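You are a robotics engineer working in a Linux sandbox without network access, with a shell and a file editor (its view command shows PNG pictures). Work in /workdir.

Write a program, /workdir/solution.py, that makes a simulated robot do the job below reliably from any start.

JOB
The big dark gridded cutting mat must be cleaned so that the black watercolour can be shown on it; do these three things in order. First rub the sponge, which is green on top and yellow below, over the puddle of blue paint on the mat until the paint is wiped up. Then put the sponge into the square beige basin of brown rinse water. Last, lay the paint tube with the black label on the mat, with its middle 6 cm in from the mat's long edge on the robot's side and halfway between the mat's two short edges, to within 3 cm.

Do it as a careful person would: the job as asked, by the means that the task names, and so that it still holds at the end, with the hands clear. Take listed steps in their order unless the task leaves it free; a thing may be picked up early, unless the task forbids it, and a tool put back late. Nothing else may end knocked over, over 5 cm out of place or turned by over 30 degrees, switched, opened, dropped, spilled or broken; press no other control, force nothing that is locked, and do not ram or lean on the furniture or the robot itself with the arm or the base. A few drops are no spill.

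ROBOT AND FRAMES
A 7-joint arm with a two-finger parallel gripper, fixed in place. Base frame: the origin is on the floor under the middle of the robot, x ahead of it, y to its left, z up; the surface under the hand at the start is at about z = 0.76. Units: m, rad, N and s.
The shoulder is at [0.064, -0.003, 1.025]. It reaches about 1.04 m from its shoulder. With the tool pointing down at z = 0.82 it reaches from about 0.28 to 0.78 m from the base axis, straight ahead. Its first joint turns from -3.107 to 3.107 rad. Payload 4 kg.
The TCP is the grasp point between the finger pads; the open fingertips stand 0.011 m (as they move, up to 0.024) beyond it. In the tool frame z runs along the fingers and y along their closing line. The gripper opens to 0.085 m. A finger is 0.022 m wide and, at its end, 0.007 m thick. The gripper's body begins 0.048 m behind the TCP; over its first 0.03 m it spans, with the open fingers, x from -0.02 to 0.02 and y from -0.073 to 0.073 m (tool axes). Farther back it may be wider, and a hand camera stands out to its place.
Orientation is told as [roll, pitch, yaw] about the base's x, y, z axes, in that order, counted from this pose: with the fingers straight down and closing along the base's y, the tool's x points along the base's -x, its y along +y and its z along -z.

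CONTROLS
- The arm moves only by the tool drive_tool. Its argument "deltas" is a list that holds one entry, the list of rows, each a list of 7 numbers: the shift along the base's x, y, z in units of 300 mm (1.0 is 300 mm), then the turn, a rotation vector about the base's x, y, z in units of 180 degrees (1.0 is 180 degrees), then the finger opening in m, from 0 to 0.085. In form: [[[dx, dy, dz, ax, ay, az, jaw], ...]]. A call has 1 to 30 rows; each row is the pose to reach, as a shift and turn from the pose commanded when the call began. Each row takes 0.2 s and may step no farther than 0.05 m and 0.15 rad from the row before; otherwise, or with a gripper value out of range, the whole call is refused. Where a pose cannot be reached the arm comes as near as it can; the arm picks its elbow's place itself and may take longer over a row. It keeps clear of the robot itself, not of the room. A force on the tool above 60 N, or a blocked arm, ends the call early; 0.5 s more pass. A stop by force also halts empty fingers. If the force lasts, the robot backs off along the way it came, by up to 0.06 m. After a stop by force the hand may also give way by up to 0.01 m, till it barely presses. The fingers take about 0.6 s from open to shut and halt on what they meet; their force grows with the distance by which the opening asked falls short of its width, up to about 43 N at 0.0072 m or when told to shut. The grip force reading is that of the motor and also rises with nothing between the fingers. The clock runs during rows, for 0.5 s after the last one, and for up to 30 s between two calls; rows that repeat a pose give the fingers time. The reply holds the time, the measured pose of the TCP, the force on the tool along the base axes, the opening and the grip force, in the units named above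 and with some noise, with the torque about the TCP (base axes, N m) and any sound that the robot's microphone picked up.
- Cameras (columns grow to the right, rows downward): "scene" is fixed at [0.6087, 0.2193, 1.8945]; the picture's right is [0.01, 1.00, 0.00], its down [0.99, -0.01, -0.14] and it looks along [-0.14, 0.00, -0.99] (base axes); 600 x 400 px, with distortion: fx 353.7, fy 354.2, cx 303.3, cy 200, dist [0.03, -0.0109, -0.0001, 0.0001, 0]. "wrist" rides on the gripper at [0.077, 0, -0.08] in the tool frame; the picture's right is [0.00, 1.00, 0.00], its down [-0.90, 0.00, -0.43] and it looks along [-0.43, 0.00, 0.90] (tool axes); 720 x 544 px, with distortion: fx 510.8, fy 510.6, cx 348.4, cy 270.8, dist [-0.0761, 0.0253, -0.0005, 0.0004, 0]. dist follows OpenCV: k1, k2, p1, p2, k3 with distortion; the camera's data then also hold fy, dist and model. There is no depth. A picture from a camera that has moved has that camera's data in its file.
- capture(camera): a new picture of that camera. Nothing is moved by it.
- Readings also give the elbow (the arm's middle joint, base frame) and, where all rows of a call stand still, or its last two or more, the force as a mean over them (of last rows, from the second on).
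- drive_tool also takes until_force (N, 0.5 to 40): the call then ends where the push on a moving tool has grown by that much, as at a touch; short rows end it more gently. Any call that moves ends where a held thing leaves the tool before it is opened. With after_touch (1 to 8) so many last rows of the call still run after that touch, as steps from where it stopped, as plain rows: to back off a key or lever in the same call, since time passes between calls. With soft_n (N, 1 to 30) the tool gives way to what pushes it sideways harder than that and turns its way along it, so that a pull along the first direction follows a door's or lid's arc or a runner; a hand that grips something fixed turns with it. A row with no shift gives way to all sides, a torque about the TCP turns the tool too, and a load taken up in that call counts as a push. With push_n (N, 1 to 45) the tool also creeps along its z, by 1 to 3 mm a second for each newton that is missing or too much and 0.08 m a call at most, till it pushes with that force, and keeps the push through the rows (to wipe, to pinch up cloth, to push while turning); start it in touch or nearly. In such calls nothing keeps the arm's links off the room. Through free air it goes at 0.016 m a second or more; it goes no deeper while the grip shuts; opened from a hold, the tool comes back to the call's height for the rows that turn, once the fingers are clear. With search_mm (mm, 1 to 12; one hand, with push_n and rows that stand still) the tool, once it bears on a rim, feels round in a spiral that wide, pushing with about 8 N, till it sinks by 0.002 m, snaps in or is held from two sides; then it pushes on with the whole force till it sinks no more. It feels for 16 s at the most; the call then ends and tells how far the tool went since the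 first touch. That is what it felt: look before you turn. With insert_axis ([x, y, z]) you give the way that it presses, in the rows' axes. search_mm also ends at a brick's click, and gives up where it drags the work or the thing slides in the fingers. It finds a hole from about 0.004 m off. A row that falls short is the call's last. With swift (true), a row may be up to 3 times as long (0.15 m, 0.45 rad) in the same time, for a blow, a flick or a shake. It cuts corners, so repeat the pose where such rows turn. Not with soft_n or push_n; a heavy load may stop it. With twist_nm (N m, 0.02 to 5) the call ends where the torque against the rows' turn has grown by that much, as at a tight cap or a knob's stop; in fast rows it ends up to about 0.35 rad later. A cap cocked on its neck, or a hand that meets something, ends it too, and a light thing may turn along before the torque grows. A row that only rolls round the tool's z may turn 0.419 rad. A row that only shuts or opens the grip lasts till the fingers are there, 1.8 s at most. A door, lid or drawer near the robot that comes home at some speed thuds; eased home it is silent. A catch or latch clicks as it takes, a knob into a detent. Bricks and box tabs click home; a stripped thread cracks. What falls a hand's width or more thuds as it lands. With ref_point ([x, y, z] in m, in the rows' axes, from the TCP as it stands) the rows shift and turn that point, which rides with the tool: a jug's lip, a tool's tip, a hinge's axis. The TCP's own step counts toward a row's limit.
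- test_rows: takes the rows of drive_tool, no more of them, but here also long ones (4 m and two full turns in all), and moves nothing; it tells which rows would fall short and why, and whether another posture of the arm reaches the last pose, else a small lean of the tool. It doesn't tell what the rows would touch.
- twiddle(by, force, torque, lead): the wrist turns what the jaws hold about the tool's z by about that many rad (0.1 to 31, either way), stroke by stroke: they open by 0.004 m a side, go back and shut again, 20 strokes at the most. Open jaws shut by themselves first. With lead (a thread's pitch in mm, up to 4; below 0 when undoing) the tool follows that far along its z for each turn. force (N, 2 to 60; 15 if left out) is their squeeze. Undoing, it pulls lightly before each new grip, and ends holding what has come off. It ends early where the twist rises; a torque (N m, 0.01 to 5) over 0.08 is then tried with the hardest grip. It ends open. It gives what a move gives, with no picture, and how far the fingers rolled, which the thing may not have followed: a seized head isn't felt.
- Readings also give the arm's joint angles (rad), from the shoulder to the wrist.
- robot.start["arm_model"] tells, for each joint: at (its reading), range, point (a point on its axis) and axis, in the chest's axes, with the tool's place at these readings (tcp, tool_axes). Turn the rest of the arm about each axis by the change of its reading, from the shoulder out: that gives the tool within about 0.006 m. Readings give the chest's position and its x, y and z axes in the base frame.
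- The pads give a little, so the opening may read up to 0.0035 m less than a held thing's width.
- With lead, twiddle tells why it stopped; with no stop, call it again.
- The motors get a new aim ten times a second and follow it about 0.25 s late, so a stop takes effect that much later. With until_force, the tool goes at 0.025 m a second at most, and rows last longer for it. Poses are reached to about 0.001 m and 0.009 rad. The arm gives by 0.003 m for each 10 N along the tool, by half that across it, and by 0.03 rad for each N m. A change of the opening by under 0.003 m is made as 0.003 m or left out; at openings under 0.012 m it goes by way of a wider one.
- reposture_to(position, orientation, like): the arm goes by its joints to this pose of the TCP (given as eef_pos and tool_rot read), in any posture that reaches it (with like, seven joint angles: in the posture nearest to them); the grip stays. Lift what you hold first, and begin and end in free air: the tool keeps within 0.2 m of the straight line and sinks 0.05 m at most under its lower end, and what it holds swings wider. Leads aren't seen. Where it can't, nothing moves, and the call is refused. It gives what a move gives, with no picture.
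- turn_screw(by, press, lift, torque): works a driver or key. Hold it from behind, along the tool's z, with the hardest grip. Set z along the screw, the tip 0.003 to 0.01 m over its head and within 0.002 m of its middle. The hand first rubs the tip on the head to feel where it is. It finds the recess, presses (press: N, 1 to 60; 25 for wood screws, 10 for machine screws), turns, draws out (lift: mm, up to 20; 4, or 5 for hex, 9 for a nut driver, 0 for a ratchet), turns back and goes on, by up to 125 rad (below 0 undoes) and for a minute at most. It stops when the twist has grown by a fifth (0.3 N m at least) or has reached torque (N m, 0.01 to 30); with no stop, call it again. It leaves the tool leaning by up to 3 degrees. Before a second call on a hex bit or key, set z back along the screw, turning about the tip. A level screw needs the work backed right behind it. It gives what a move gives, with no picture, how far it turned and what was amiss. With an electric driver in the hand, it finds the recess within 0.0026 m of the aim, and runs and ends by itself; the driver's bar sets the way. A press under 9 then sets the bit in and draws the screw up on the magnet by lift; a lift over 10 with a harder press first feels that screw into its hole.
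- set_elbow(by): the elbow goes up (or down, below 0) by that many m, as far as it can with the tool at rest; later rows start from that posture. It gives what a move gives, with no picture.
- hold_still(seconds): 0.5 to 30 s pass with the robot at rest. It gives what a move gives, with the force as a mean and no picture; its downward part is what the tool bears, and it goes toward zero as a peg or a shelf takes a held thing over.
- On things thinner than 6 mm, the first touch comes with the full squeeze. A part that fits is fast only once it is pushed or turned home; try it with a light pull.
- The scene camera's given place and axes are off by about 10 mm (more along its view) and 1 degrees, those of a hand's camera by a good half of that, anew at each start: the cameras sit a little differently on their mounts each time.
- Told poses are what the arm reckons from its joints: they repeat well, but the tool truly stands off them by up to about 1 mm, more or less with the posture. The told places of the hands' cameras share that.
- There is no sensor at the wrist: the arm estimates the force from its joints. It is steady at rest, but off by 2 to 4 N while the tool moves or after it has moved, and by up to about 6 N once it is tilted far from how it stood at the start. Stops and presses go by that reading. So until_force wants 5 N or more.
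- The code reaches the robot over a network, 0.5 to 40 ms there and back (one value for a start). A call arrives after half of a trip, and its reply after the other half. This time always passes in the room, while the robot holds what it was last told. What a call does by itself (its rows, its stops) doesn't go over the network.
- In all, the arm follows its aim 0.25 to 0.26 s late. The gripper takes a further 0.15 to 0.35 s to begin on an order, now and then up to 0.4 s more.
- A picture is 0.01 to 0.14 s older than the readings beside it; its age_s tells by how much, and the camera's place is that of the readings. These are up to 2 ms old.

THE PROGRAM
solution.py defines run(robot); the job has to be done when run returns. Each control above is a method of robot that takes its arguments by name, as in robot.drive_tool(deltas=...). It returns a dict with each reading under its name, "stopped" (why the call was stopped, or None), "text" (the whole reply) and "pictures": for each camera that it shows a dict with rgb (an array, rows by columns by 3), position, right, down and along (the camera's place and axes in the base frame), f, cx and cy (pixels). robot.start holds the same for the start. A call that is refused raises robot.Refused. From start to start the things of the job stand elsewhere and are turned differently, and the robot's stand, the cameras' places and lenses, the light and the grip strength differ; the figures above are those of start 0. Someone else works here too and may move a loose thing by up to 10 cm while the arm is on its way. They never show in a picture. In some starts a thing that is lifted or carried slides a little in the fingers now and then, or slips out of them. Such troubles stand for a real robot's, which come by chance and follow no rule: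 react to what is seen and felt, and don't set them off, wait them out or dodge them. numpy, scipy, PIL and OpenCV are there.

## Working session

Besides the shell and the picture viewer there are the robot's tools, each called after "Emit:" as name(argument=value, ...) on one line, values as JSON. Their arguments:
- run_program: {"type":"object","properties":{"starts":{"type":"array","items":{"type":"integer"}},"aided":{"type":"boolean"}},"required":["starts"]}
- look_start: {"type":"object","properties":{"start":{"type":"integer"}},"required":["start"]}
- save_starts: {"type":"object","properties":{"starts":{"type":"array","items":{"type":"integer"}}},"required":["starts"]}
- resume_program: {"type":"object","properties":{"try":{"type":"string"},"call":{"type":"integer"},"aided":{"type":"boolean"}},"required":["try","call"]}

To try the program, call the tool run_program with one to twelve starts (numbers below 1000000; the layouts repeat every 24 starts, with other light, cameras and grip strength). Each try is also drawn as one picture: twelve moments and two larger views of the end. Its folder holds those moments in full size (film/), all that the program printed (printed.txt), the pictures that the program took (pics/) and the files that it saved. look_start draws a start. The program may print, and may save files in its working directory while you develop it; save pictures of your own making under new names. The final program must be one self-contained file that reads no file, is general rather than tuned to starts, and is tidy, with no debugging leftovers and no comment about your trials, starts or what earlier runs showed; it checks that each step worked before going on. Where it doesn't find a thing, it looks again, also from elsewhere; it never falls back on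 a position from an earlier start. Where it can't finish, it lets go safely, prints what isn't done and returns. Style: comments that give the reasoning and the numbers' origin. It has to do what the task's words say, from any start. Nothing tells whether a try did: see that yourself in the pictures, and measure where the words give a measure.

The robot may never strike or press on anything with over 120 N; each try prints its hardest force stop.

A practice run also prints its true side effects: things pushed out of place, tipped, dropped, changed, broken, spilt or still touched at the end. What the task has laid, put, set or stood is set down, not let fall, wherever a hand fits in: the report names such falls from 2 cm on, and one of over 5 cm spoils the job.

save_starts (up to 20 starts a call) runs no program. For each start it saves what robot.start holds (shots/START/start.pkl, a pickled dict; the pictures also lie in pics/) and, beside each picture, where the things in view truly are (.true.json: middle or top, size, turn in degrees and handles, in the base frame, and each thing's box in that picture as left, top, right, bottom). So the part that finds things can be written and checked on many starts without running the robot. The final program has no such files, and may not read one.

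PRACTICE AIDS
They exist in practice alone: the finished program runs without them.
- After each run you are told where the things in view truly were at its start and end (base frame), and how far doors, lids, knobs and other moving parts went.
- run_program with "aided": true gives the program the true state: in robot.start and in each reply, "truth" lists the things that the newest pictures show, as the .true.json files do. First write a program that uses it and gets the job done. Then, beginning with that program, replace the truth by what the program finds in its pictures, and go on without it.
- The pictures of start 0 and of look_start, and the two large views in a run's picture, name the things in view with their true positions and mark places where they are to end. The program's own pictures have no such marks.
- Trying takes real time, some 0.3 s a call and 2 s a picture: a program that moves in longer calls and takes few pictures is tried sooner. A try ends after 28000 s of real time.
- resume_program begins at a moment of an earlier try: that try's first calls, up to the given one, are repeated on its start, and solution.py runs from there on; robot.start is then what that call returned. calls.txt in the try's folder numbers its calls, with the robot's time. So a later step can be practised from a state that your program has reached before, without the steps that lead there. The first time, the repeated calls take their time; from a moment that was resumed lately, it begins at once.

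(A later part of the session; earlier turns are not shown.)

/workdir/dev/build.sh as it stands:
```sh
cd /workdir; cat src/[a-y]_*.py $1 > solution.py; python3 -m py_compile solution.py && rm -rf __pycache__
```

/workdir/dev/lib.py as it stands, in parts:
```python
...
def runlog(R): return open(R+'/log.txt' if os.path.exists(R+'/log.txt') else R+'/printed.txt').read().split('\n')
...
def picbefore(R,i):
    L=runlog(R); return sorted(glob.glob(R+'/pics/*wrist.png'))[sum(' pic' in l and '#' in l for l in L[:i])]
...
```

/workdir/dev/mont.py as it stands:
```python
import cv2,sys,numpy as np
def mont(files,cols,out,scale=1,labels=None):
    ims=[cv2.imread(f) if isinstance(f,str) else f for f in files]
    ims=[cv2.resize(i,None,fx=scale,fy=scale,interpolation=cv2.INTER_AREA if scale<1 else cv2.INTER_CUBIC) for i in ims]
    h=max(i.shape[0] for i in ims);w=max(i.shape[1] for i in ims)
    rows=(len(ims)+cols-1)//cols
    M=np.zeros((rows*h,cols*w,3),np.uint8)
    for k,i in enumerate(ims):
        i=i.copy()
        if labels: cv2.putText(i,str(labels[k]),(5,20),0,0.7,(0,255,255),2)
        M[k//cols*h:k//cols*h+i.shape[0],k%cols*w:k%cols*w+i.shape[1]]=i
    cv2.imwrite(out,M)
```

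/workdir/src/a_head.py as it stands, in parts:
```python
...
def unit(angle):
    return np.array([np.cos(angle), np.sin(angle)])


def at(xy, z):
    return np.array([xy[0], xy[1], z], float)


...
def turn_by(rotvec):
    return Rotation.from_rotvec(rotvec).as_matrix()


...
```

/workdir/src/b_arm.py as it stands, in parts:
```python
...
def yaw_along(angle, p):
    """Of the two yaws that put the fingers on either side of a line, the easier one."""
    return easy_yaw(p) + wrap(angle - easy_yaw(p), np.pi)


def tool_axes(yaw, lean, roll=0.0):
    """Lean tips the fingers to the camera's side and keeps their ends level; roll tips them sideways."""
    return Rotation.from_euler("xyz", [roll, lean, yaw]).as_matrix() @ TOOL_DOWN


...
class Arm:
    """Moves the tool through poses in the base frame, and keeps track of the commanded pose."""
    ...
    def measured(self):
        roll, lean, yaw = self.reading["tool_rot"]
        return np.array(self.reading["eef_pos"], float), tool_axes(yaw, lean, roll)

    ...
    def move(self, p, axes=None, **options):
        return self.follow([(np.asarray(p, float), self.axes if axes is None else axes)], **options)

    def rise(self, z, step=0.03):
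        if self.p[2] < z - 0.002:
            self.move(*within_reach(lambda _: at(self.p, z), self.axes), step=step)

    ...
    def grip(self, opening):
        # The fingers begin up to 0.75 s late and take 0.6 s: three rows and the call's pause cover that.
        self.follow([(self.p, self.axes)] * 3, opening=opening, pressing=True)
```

Emit:
run_program(starts=[35,36,37,48,49,50,51,52])

```text
start 35: the program ran to its end; ended at 158 s after 81 calls; force stops 0; side effects: none; picture: runs/023_start35/film.png
truly, at the start (base frame, m): sponge middle [0.216, 0.317, 0.776]; brush basin middle [0.531, 0.144, 0.8], turned 176.0 degrees; black paint tube middle [0.281, 0.465, 0.764], turned -45.0 degrees; cutting mat top [0.565, 0.566, 0.762], turned -45.0 degrees
truly, at the end (base frame, m): sponge middle [0.219, 0.317, 0.776]; brush basin middle [0.531, 0.144, 0.8], turned 176.0 degrees; black paint tube middle [0.281, 0.465, 0.764], turned -45.0 degrees; cutting mat top [0.565, 0.566, 0.762], turned -45.0 degrees; tube cap middle [0.306, 0.49, 0.768], turned -45.0 degrees; white paint tube middle [0.213, 0.543, 0.764], turned -25.0 degrees; tube cap middle [0.229, 0.575, 0.768], turned -25.0 degrees
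truly, parts that move: watercolour set lid turns from 0 (shut) to 184 (open) degrees: -0 at the start, -0 to -0 on the way, -0 at the end
retry: rinse the basin does not stay where it was seen
retry: rinse the basin does not stay where it was seen
retry: rinse the basin does not stay where it was seen
retry: rinse the basin does not stay where it was seen
retry: rinse the basin does not stay where it was seen
retry: rinse the basin does not stay where it was seen
retry: rinse the basin does not stay where it was seen
retry: rinse the basin does not stay where it was seen
retry: rinse the basin does not stay where it was seen
retry: rinse the basin does not stay where it was seen
Stopped, as the basin does not stay where it was seen. Not done: putting the sponge into the basin, laying the black tube on the mat.

start 36: the program ran to its end; ended at 116 s after 66 calls; force stops 0; side effects: none; picture: runs/023_start36/film.png
truly, at the start (base frame, m): sponge middle [0.425, 0.279, 0.776]; brush basin middle [0.602, 0.079, 0.8], turned 95.0 degrees; black paint tube middle [0.316, 0.5, 0.764], turned -45.0 degrees; cutting mat top [0.601, 0.601, 0.762], turned -45.0 degrees; tube cap middle [0.341, 0.525, 0.768], turned -45.0 degrees; white paint tube middle [0.249, 0.578, 0.764], turned -25.0 degrees
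truly, at the end (base frame, m): sponge middle [0.596, 0.056, 0.79]; brush basin middle [0.602, 0.079, 0.8], turned 95.0 degrees; black paint tube middle [0.505, 0.505, 0.766], turned -41.0 degrees; cutting mat top [0.601, 0.601, 0.762], turned -45.0 degrees; tube cap middle [0.529, 0.532, 0.77], turned -41.0 degrees; white paint tube middle [0.249, 0.578, 0.764], turned -25.0 degrees; dotted tape patch middle [0.726, 0.75, 0.762], turned -45.0 degrees; dotted tape strip middle [0.802, 0.657, 0.762], turned -45.0 degrees; watercolour set lid middle [0.82, 0.29, 0.779], turned to -0.0 degrees (shut 0.0, open 184.0)
truly, parts that move: watercolour set lid turns from 0 (shut) to 184 (open) degrees: -0 at the start, -0 to -0 on the way, -0 at the end
Done: paint wiped up, sponge in the basin, black tube on the mat.

start 37: the program ran to its end; ended at 116 s after 66 calls; force stops 0; side effects: none; picture: runs/023_start37/film.png
truly, at the start (base frame, m): sponge middle [0.194, 0.395, 0.776]; brush basin middle [0.584, 0.181, 0.8], turned 142.0 degrees; black paint tube middle [0.316, 0.5, 0.764], turned -45.0 degrees; cutting mat top [0.601, 0.601, 0.762], turned -45.0 degrees
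truly, at the end (base frame, m): sponge middle [0.611, 0.172, 0.79]; brush basin middle [0.584, 0.181, 0.8], turned 142.0 degrees; black paint tube middle [0.506, 0.506, 0.766], turned -43.0 degrees; cutting mat top [0.601, 0.601, 0.762], turned -45.0 degrees; tube cap middle [0.53, 0.532, 0.77], turned -43.0 degrees; white paint tube middle [0.249, 0.578, 0.764], turned -25.0 degrees; dotted tape strip middle [0.802, 0.657, 0.762], turned -45.0 degrees; watercolour set lid middle [0.82, 0.29, 0.779], turned to -0.0 degrees (shut 0.0, open 184.0); pocket watercolour set middle [0.82, 0.29, 0.768], turned -41.0 degrees
truly, parts that move: watercolour set lid turns from 0 (shut) to 184 (open) degrees: -0 at the start, -0 to -0 on the way, -0 at the end
Done: paint wiped up, sponge in the basin, black tube on the mat.

start 48: the program ran to its end; ended at 113 s after 66 calls; force stops 0; side effects: none; picture: runs/023_start48/film.png
truly, at the start (base frame, m): sponge middle [0.403, 0.352, 0.776]; brush basin middle [0.493, 0.179, 0.8], turned 140.0 degrees; black paint tube middle [0.316, 0.429, 0.764], turned -45.0 degrees; cutting mat top [0.601, 0.53, 0.762], turned -45.0 degrees; white paint tube middle [0.249, 0.507, 0.764], turned -25.0 degrees; tube cap middle [0.264, 0.54, 0.768], turned -25.0 degrees; tube cap middle [0.342, 0.455, 0.768], turned -45.0 degrees
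truly, at the end (base frame, m): sponge middle [0.511, 0.163, 0.79]; brush basin middle [0.493, 0.179, 0.8], turned 140.0 degrees; black paint tube middle [0.506, 0.434, 0.766], turned -47.0 degrees; cutting mat top [0.601, 0.53, 0.762], turned -45.0 degrees; tube cap middle [0.532, 0.458, 0.77], turned -47.0 degrees; white paint tube middle [0.249, 0.507, 0.764], turned -25.0 degrees; dotted tape patch middle [0.727, 0.679, 0.762], turned -45.0 degrees; dotted tape strip middle [0.803, 0.586, 0.762], turned -45.0 degrees; watercolour set lid middle [0.82, 0.219, 0.779], turned to -0.0 degrees (shut 0.0, open 184.0); pocket watercolour set middle [0.82, 0.219, 0.768], turned -41.0 degrees
truly, parts that move: watercolour set lid turns from 0 (shut) to 184 (open) degrees: -0 at the start, -0 to -0 on the way, -0 at the end
Done: paint wiped up, sponge in the basin, black tube on the mat.

start 49: the program ran to its end; ended at 113 s after 66 calls; force stops 0; side effects: none; picture: runs/023_start49/film.png
truly, at the start (base frame, m): sponge middle [0.561, 0.298, 0.776]; brush basin middle [0.704, 0.145, 0.8], turned 137.0 degrees; black paint tube middle [0.387, 0.5, 0.764], turned -45.0 degrees; cutting mat top [0.672, 0.601, 0.762], turned -45.0 degrees
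truly, at the end (base frame, m): sponge middle [0.721, 0.131, 0.79]; brush basin middle [0.704, 0.145, 0.8], turned 137.0 degrees; black paint tube middle [0.577, 0.506, 0.766], turned -46.0 degrees; cutting mat top [0.672, 0.601, 0.762], turned -45.0 degrees; tube cap middle [0.603, 0.531, 0.77], turned -46.0 degrees; white paint tube middle [0.32, 0.578, 0.764], turned -25.0 degrees; dotted tape patch middle [0.797, 0.749, 0.762], turned -45.0 degrees; dotted tape strip middle [0.873, 0.656, 0.762], turned -45.0 degrees; watercolour set lid middle [0.891, 0.29, 0.779], turned to -0.0 degrees (shut 0.0, open 184.0)
truly, parts that move: watercolour set lid turns from 0 (shut) to 184 (open) degrees: -0 at the start, -0 to -0 on the way, -0 at the end
Done: paint wiped up, sponge in the basin, black tube on the mat.

start 50: the program ran to its end; ended at 119 s after 66 calls; force stops 0; side effects: none; picture: runs/023_start50/film.png
truly, at the start (base frame, m): sponge middle [0.42, 0.275, 0.776]; brush basin middle [0.757, 0.08, 0.8], turned 61.0 degrees; black paint tube middle [0.387, 0.5, 0.764], turned -45.0 degrees; cutting mat top [0.672, 0.601, 0.762], turned -45.0 degrees
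truly, at the end (base frame, m): sponge middle [0.759, 0.116, 0.829]; brush basin middle [0.757, 0.08, 0.8], turned 61.0 degrees; black paint tube middle [0.577, 0.506, 0.766], turned -45.0 degrees; cutting mat top [0.672, 0.601, 0.762], turned -45.0 degrees; tube cap middle [0.602, 0.531, 0.77], turned -45.0 degrees; white paint tube middle [0.319, 0.578, 0.764], turned -25.0 degrees; dotted tape patch middle [0.797, 0.75, 0.762], turned -45.0 degrees; dotted tape strip middle [0.873, 0.657, 0.762], turned -45.0 degrees; watercolour set lid middle [0.891, 0.29, 0.779], turned to -0.0 degrees (shut 0.0, open 184.0)
truly, parts that move: watercolour set lid turns from 0 (shut) to 184 (open) degrees: -0 at the start, -0 to -0 on the way, -0 at the end
Done: paint wiped up, sponge in the basin, black tube on the mat.

start 51: the program ran to its end; ended at 123 s after 70 calls; force stops 0; side effects: none; picture: runs/023_start51/film.png
truly, at the start (base frame, m): sponge middle [0.544, 0.296, 0.776]; brush basin middle [0.675, 0.145, 0.8], turned -20.0 degrees; black paint tube middle [0.387, 0.5, 0.764], turned -45.0 degrees; cutting mat top [0.672, 0.601, 0.762], turned -45.0 degrees; tube cap middle [0.412, 0.526, 0.768], turned -45.0 degrees; white paint tube middle [0.319, 0.578, 0.764], turned -25.0 degrees; tube cap middle [0.335, 0.611, 0.768], turned -25.0 degrees
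truly, at the end (base frame, m): sponge middle [0.636, 0.134, 0.81]; brush basin middle [0.675, 0.145, 0.8], turned -20.0 degrees; black paint tube middle [0.576, 0.505, 0.766], turned -47.0 degrees; cutting mat top [0.672, 0.601, 0.762], turned -45.0 degrees; tube cap middle [0.602, 0.53, 0.77], turned -47.0 degrees; white paint tube middle [0.319, 0.578, 0.764], turned -25.0 degrees; dotted tape patch middle [0.797, 0.75, 0.762], turned -45.0 degrees; dotted tape strip middle [0.873, 0.657, 0.762], turned -45.0 degrees; watercolour set lid middle [0.891, 0.29, 0.779], turned to -0.0 degrees (shut 0.0, open 184.0); pocket watercolour set middle [0.891, 0.29, 0.768], turned -41.0 degrees
truly, parts that move: watercolour set lid turns from 0 (shut) to 184 (open) degrees: -0 at the start, -0 to -0 on the way, -0 at the end
retry: rinse the basin does not stay where it was seen
Done: paint wiped up, sponge in the basin, black tube on the mat.

start 52: the program ran to its end; ended at 113 s after 66 calls; force stops 0; side effects: none; picture: runs/023_start52/film.png
truly, at the start (base frame, m): sponge middle [0.325, 0.322, 0.776]; brush basin middle [0.493, 0.128, 0.8], turned 12.0 degrees; black paint tube middle [0.316, 0.429, 0.764], turned -45.0 degrees; cutting mat top [0.601, 0.53, 0.762], turned -45.0 degrees; white paint tube middle [0.249, 0.507, 0.764], turned -25.0 degrees; tube cap middle [0.264, 0.54, 0.768], turned -25.0 degrees; tube cap middle [0.342, 0.455, 0.768], turned -45.0 degrees
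truly, at the end (base frame, m): sponge middle [0.469, 0.12, 0.79]; brush basin middle [0.493, 0.128, 0.8], turned 12.0 degrees; black paint tube middle [0.506, 0.434, 0.766], turned -48.0 degrees; cutting mat top [0.601, 0.53, 0.762], turned -45.0 degrees; tube cap middle [0.533, 0.458, 0.77], turned -48.0 degrees; white paint tube middle [0.249, 0.507, 0.764], turned -25.0 degrees; dotted tape strip middle [0.803, 0.586, 0.762], turned -45.0 degrees; watercolour set lid middle [0.82, 0.219, 0.779], turned to -0.0 degrees (shut 0.0, open 184.0); pocket watercolour set middle [0.82, 0.219, 0.768], turned -41.0 degrees
truly, parts that move: watercolour set lid turns from 0 (shut) to 184 (open) degrees: -0 at the start, -0 to -0 on the way, -0 at the end
Done: paint wiped up, sponge in the basin, black tube on the mat.
```

```bash
cd /workdir && for s in 35 50 51; do echo == $s; grep -E "find_basin|find_divider" runs/023_start$s/log.txt | head -4 | cut -c1-150; sed -n '/> rinse/,/> lay_tube/p' runs/023_start$s/log.txt | head -34 | cut -c1-170; done
cd dev; cat > t_r.py <<'P'
from lib import *
ims=[];lab=[]
for s in sys.argv[2:]:
    R=glob.glob('/workdir/runs/%s_start%s'%(sys.argv[1],s))[0]; L=runlog(R)
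    r=[i for i,l in enumerate(L) if '> rinse' in l][0]; e=([i for i,l in enumerate(L) if '> lay_tube' in l]+[len(L)])[0]
    j=[i for i,l in enumerate(L) if ' pic' in l and '#' in l and r<i<e]
    b=[i for i,l in enumerate(L) if 'find_divider' in l and i<r][-1]
    for i in [b-2]+(j if len(j)<=3 else [j[0],j[-2],j[-1]]):
        ims.append(np.clip(cv2.imread(picbefore(R,i+1))*1.5,0,255).astype('u1')); lab.append(s+L[i].strip()[:4])
mont(ims,4,'m1.png',0.55,lab)
P
python3 t_r.py 023 35 50 51
```

```text
== 35
  find_basin [0.4149, 0.3602] 0.2200 -> None  [0.9s]
  find_basin [0.5581, 0.1909] 0.2200 -> F(0.5305 0.1445 177 s0.99)  [0.9s]
    find_basin [0.5305, 0.1445] 0.0500 -> F(0.5298 0.1431 177 s0.89)  [0.6s]
    find_divider F(0.5298 0.1431 177 s0.89) -> 3.0892  [0.0s]
> rinse 
  #37 drive(12) t71 [0.5292, 0.1242, 0.92] F[-2.4, -0.3, 1.7] w0.0483/4.2
  #38 pic
  seat foot [-4, 0, 35]
  find_basin [0.5298, 0.1431] 0.0300 -> F(0.5345 0.1391 87 s1.08)  [1.0s]
  > measure_basin 
    #39 drive(13) t77 [0.3042, 0.1541, 1.1639] F[-0.4, -3.2, 2.5] w0.0483/3.7
    #40 pic
    find_basin [0.5298, 0.1431] 0.0500 -> F(0.5291 0.1451 -3 s1.16)  [0.8s]
    find_divider F(0.5291 0.1451 -3 s1.16) -> 3.0892  [0.0s]
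  RETRY the basin does not stay where it was seen
> rinse 
  #41 drive(13) t81 [0.5288, 0.1266, 0.9195] F[-2.1, -0.6, 2.3] w0.0483/3.8
  #42 pic
  seat foot [-5, 0, 35]
  find_basin [0.5291, 0.1451] 0.0300 -> F(0.5345 0.1384 86 s1.11)  [0.6s]
  > measure_basin 
    #43 drive(13) t84 [0.3032, 0.1567, 1.1634] F[-0.9, -3.9, 2.3] w0.0483/3.8
    #44 pic
    find_basin [0.5291, 0.1451] 0.0500 -> F(0.5291 0.1444 -3 s1.18)  [0.8s]
    find_divider F(0.5291 0.1444 -3 s1.18) -> 3.0892  [0.0s]
  RETRY the basin does not stay where it was seen
> rinse 
  #45 drive(13) t88 [0.5284, 0.1266, 0.9192] F[-0.6, -3.0, 1.7] w0.0483/4.0
  #46 pic
  seat foot [-4, 0, 35]
  find_basin [0.5291, 0.1444] 0.0300 -> F(0.5338 0.1384 86 s1.09)  [1.0s]
  > measure_basin 
    #47 drive(13) t93 [0.3032, 0.1556, 1.164] F[0.7, -3.2, 1.3] w0.0483/3.8
    #48 pic
    find_basin [0.5291, 0.1444] 0.0500 -> F(0.5279 0.1451 177 s1.18)  [0.6s]
    find_divider F(0.5279 0.1451 177 s1.18) -> 3.0892  [0.0s]
  RETRY the basin does not stay where it was seen
> rinse 
== 50
  find_basin [0.4923, 0.4134] 0.2200 -> None  [0.8s]
  find_basin [0.6333, 0.2411] 0.2200 -> F(0.7578 0.0822 61 s1.03)  [0.9s]
    find_basin [0.7578, 0.0822] 0.0500 -> F(0.7578 0.0808 61 s0.93)  [0.6s]
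    find_divider F(0.7578 0.0808 61 s0.93) -> 1.0734  [0.0s]
> rinse 
  #37 drive(15) t78 [0.7423, 0.0901, 0.9208] F[1.2, 0.4, 1.4] w0.0483/4.5
  #38 pic
  seat foot [-4, 0, 35]
  find_basin [0.7578, 0.0808] 0.0300 -> F(0.7558 0.0855 152 s0.98)  [1.1s]
  > release 
    release_pose  -> ([0.7465, 0.0674, 0.8496], rly[10, 12, 154])  [0.0s]
    #39 drive(2) t80 [0.7468, 0.0672, 0.9107] F[0.7, -0.9, 1.7] w0.0483/4.2
    #40 drive(8) t83 [0.747, 0.0672, 0.8498] F[1.1, -1.1, 2.2] w0.0483/3.8
    #41 drive(3) t84 [0.7469, 0.0672, 0.8496] F[1.2, -1.2, 2.2] w0.0611/1.3
    #42 drive(3) t85 [0.7469, 0.0671, 0.8496] F[1.1, -1.2, 2.3] w0.0640/0.3
    #43 drive(3) t87 [0.7469, 0.0671, 0.8495] F[1.2, -1.2, 2.2] w0.0680/0.1
    #44 drive(4) t88 [0.7472, 0.0674, 0.862] F[0.1, -1.0, 0.8] w0.0680/0.1
    #45 pic
    #46 drive(5) t90 [0.7469, 0.0669, 0.9103] F[-0.2, -0.3, 0.6] w0.0680/0.1
  #47 drive(3) t91 [0.747, 0.0669, 0.9103] F[-0.3, -0.2, 0.6] w0.0848/0.0
  #48 drive(4) t93 [0.7295, 0.0964, 0.9763] F[1.3, 0.7, 0.6] w0.0848/0.1
  #49 pic
  sponge_in_basin F(0.7578 0.0808 61 s0.93) -> True  [0.0s]
  sponge_is_in  -> True  [0.0s]
> lay_tube 
== 51
  find_basin [0.486, 0.3981] 0.2200 -> None  [0.7s]
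  find_basin [0.6278, 0.236] 0.2200 -> F(0.6749 0.1457 160 s1.04)  [0.7s]
    find_basin [0.6749, 0.1457] 0.0500 -> F(0.6735 0.1450 160 s0.92)  [0.6s]
    find_divider F(0.6735 0.1450 160 s0.92) -> -0.3403  [0.0s]
> rinse 
  #37 drive(14) t72 [0.6678, 0.1274, 0.9193] F[-0.2, -2.2, 0.3] w0.0485/4.4
  #38 pic
  seat foot [-4, 0, 35]
  find_basin [0.6735, 0.145] 0.0300 -> F(0.6681 0.1424 69 s1.06)  [0.7s]
  > measure_basin 
    #39 drive(13) t76 [0.461, 0.2205, 1.1636] F[-3.4, -2.4, 1.5] w0.0485/4.2
    #40 pic
    find_basin [0.6735, 0.145] 0.0500 -> F(0.6728 0.1450 160 s1.22)  [0.6s]
    find_divider F(0.6728 0.1450 160 s1.22) -> -0.3403  [0.0s]
  RETRY the basin does not stay where it was seen
> rinse 
  #41 drive(13) t81 [0.6662, 0.1284, 0.9206] F[-0.3, -1.4, 1.4] w0.0485/4.2
  #42 pic
  seat foot [-4, 0, 35]
  find_basin [0.6728, 0.145] 0.0300 -> F(0.6681 0.1417 69 s1.07)  [0.8s]
  > release 
    release_pose  -> ([0.6555, 0.1474, 0.8496], rly[-10, 12, -112])  [0.0s]
    #43 drive(2) t84 [0.6554, 0.1483, 0.9094] F[-1.2, -1.7, -0.4] w0.0485/4.0
    #44 drive(8) t87 [0.6553, 0.1479, 0.8493] F[-1.5, -0.8, 1.4] w0.0485/4.0
    #45 drive(3) t89 [0.6553, 0.1479, 0.8493] F[-1.5, -0.9, 1.3] w0.0607/1.9
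    #46 drive(3) t90 [0.6555, 0.1481, 0.8502] F[-1.1, 0.5, -0.3] w0.0640/0.4
    #47 drive(3) t91 [0.6555, 0.1481, 0.8493] F[-1.3, -0.5, -2.1] w0.0677/0.1
    #48 drive(4) t92 [0.6553, 0.1477, 0.8615] F[0.3, -2.5, -2.1] w0.0677/0.1
    #49 pic
    #50 drive(5) t94 [0.6553, 0.1473, 0.9105] F[-1.4, -1.7, -0.2] w0.0677/0.1
  #51 drive(3) t96 [0.6553, 0.1473, 0.9104] F[-1.4, -1.6, -0.2] w0.0855/0.0
  #52 drive(4) t97 [0.6613, 0.1135, 0.9761] F[-1.2, -0.8, 0.7] w0.0851/0.1
  #53 pic
  sponge_in_basin F(0.6728 0.1450 -20 s1.22) -> True  [0.0s]
  sponge_is_in  -> True  [0.0s]
> lay_tube 
```

View /workdir/dev/m1.png

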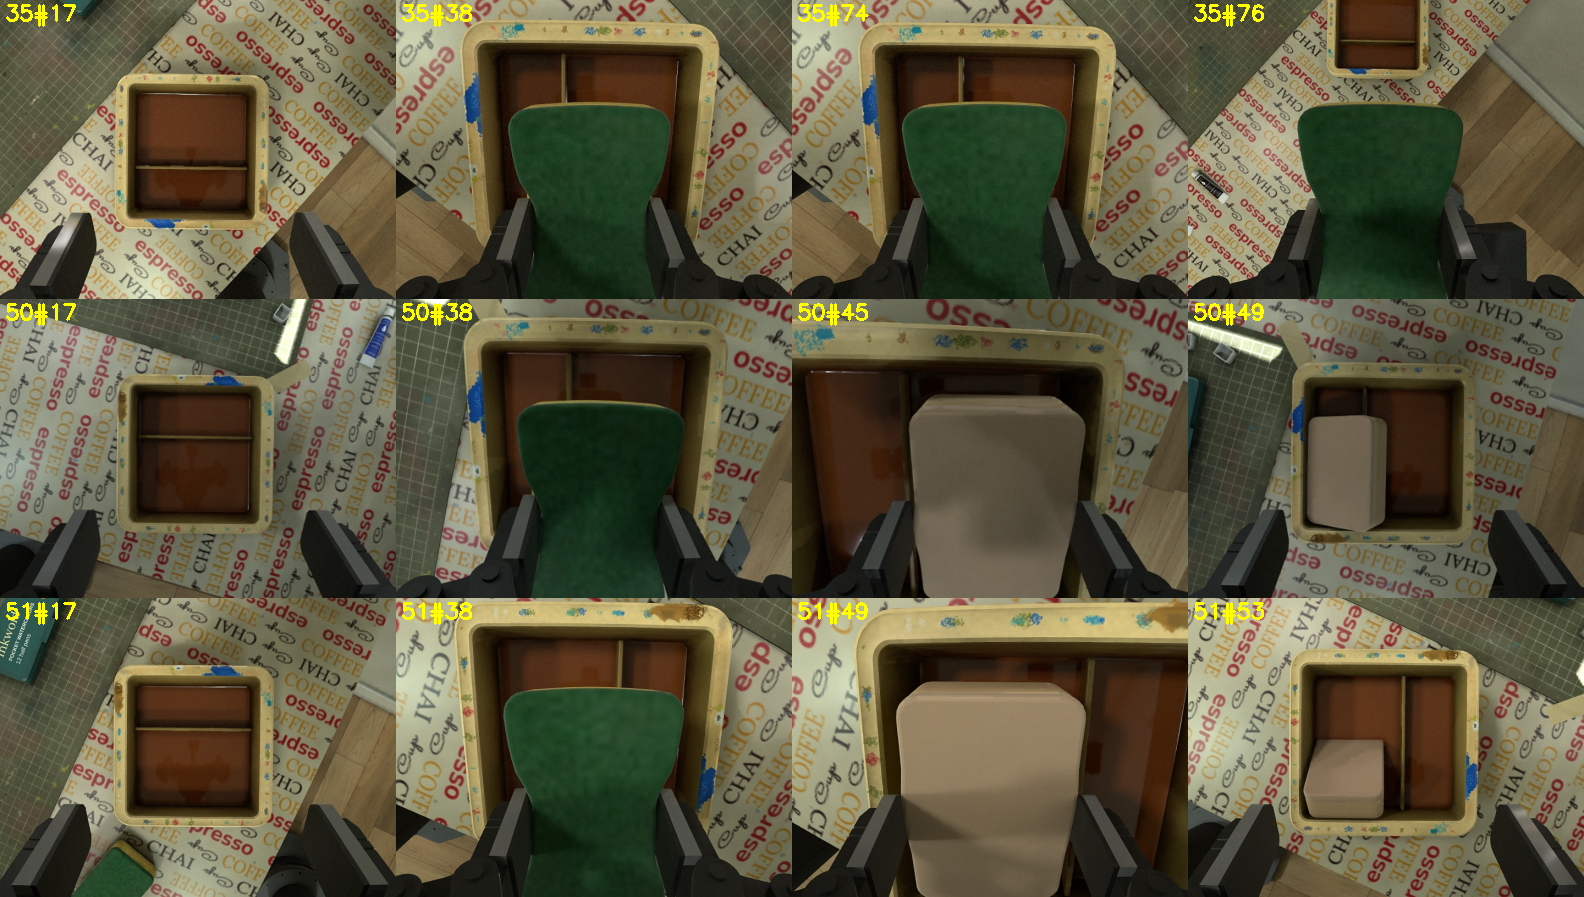

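```bash
cd /workdir && cat > dev/exp2.sh <<'E'
cd /workdir
cat > /tmp/exp.py <<P

def run(robot):
    off=-0.0235; z=0.854; opens=[0.085]; roll=10; lean=12; rises=[0.012,0.03]
    $1
    arm=Arm(robot); arm.opening=0.047
    def T(): return {t['name']:t for t in arm.reading['truth']}
    def show(tag):
        t=T(); b=t['brush basin']; a=np.radians(b['yaw']); d=np.array(t['sponge']['centre'])-b['centre']
        print(tag, 'z%.3f'%arm.reading['eef_pos'][2], arm.reading['ft_force'], arm.reading['grip_width'], arm.reading['finger_force'], 'sp %.3f %.3f %.3f'%(d[:2]@unit(a),d[:2]@unit(a+np.pi/2),t['sponge']['centre'][2]), b['centre'][:2], b['yaw'], [l for l in arm.reading['text'].split('\\\\n') if 'ound' in l] or '')
    arm.reading=robot.hold_still(seconds=0.5); arm.p,arm.axes=arm.measured()
    b=T()['brush basin']; a=np.radians(b['yaw'])
    xy=np.array(b['centre'][:2])+off*unit(a); yaw=yaw_along(a+np.pi/2,xy); xy=xy+0.003*unit(yaw)
    axes=tool_axes(yaw,np.radians(lean))
    R=turn_by(np.radians(roll)*at(unit(a+np.pi/2),0)); axes=R@axes; xy=xy-(R@[0,0,-0.025])[:2]
    arm.move(at(xy,0.9),axes)
    arm.move(at(xy,z),step=0.008); show('down')
    for w in opens:
        arm.grip(w); show('open')
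    robot.capture(camera='wrist')
    for r in rises:
        arm.rise(z+r,0.006); show('up')
P
sh dev/build.sh /tmp/exp.py
E
sh dev/exp2.sh "pass"; cd dev; python3 - <<'P'
from lib import *
ims=[];lab=[]
for s in (36,37,48,49,52):
    R='/workdir/runs/023_start%d'%s; L=runlog(R); k=[i for i,l in enumerate(L) if 'sponge_in_basin' in l][0]
    j=[i for i,l in enumerate(L[:k]) if ' pic' in l and '#' in l][-2]
    ims.append(np.clip(cv2.imread(picbefore(R,j+1))*1.5,0,255).astype('u1')); lab.append(str(s)); print(s,[re.search(r'w\S+',l).group(0) for l in L[j-5:j]])
mont(ims,5,'m1.png',0.45,lab)
P
```

```text
36 ['w0.0491/4.0', 'w0.0608/1.2', 'w0.0640/0.6', 'w0.0680/0.0', 'w0.0680/0.0']
37 ['w0.0475/4.5', 'w0.0607/1.3', 'w0.0640/0.4', 'w0.0680/0.0', 'w0.0680/0.2']
48 ['w0.0480/4.0', 'w0.0605/1.4', 'w0.0643/0.1', 'w0.0685/0.0', 'w0.0685/0.0']
49 ['w0.0485/4.0', 'w0.0609/1.5', 'w0.0648/0.0', 'w0.0689/0.1', 'w0.0689/0.0']
52 ['w0.0476/4.5', 'w0.0600/1.4', 'w0.0640/0.1', 'w0.0680/0.0', 'w0.0680/0.0']
```

Emit:
resume_program(try="023_start50", call=39, aided=true)

```text
start 50: the program ran to its end; ended at 88 s after 7 calls; force stops 0; side effects: none; picture: runs/024_start50/film.png
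truly, at the start (base frame, m): sponge middle [0.42, 0.275, 0.776]; brush basin middle [0.757, 0.08, 0.8], turned 61.0 degrees; black paint tube middle [0.387, 0.5, 0.764], turned -45.0 degrees; cutting mat top [0.672, 0.601, 0.762], turned -45.0 degrees
truly, at the end (base frame, m): sponge middle [0.747, 0.061, 0.795]; brush basin middle [0.757, 0.08, 0.8], turned 61.0 degrees; black paint tube middle [0.387, 0.5, 0.764], turned -45.0 degrees; cutting mat top [0.672, 0.601, 0.762], turned -45.0 degrees; empty half pan middle [0.94, 0.184, 0.767], turned -63.0 degrees; watercolour set lid middle [0.891, 0.29, 0.779], turned to -0.0 degrees (shut 0.0, open 184.0); empty half pan middle [0.976, 0.22, 0.767], turned -33.0 degrees; blue paint tube middle [1.041, 0.098, 0.764], turned -51.0 degrees; red paint tube middle [1.069, 0.053, 0.764], turned -42.0 degrees; yellow paint tube middle [1.114, 0.025, 0.764], turned -54.0 degrees
truly, parts that move: watercolour set lid turns from 0 (shut) to 184 (open) degrees: -0 at the start, -0 to -0 on the way, -0 at the end
down z0.853 [0.7, -1.2, 2.0] 0.0483 4.3 sp -0.024 -0.002 0.828 [0.757, 0.08] 61.0 
open z0.854 [-0.2, -1.0, 2.4] 0.0853 0.0 sp -0.021 -0.000 0.798 [0.757, 0.08] 61.0 
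up z0.865 [0.0, -0.7, 0.1] 0.0853 0.0 sp -0.021 -0.000 0.796 [0.757, 0.08] 61.0 
up z0.884 [0.2, -1.0, 0.4] 0.0853 0.0 sp -0.021 -0.000 0.795 [0.757, 0.08] 61.0
```

Emit:
resume_program(try="023_start51", call=43, aided=true)

```text
start 51: the program ran to its end; ended at 92 s after 7 calls; force stops 0; side effects: none; picture: runs/025_start51/film.png
truly, at the start (base frame, m): sponge middle [0.544, 0.296, 0.776]; brush basin middle [0.675, 0.145, 0.8], turned -20.0 degrees; black paint tube middle [0.387, 0.5, 0.764], turned -45.0 degrees; cutting mat top [0.672, 0.601, 0.762], turned -45.0 degrees; tube cap middle [0.412, 0.526, 0.768], turned -45.0 degrees; white paint tube middle [0.319, 0.578, 0.764], turned -25.0 degrees; tube cap middle [0.335, 0.611, 0.768], turned -25.0 degrees
truly, at the end (base frame, m): sponge middle [0.655, 0.152, 0.796]; brush basin middle [0.675, 0.145, 0.8], turned -20.0 degrees; black paint tube middle [0.387, 0.5, 0.764], turned -45.0 degrees; cutting mat top [0.672, 0.601, 0.762], turned -45.0 degrees; watercolour set lid middle [0.891, 0.29, 0.779], turned to -0.0 degrees (shut 0.0, open 184.0); pocket watercolour set middle [0.891, 0.29, 0.768], turned -41.0 degrees; empty half pan middle [0.94, 0.184, 0.767], turned -63.0 degrees; empty half pan middle [0.976, 0.22, 0.767], turned -33.0 degrees; blue paint tube middle [1.041, 0.098, 0.764], turned -51.0 degrees; tube cap middle [1.069, 0.121, 0.768], turned -51.0 degrees; red paint tube middle [1.069, 0.053, 0.764], turned -42.0 degrees
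truly, parts that move: watercolour set lid turns from 0 (shut) to 184 (open) degrees: -0 at the start, -0 to -0 on the way, -0 at the end
down z0.854 [0.0, -2.1, 0.2] 0.0485 5.0 sp -0.023 -0.000 0.829 [0.675, 0.145] -20.0 
open z0.854 [-0.4, -2.0, 0.5] 0.0851 0.1 sp -0.021 -0.000 0.799 [0.675, 0.145] -20.0 
up z0.866 [-1.6, -1.8, -1.7] 0.0851 0.0 sp -0.021 -0.000 0.796 [0.675, 0.145] -20.0 
up z0.885 [-1.9, -1.4, -1.3] 0.0851 0.1 sp -0.021 -0.000 0.796 [0.675, 0.145] -20.0
```

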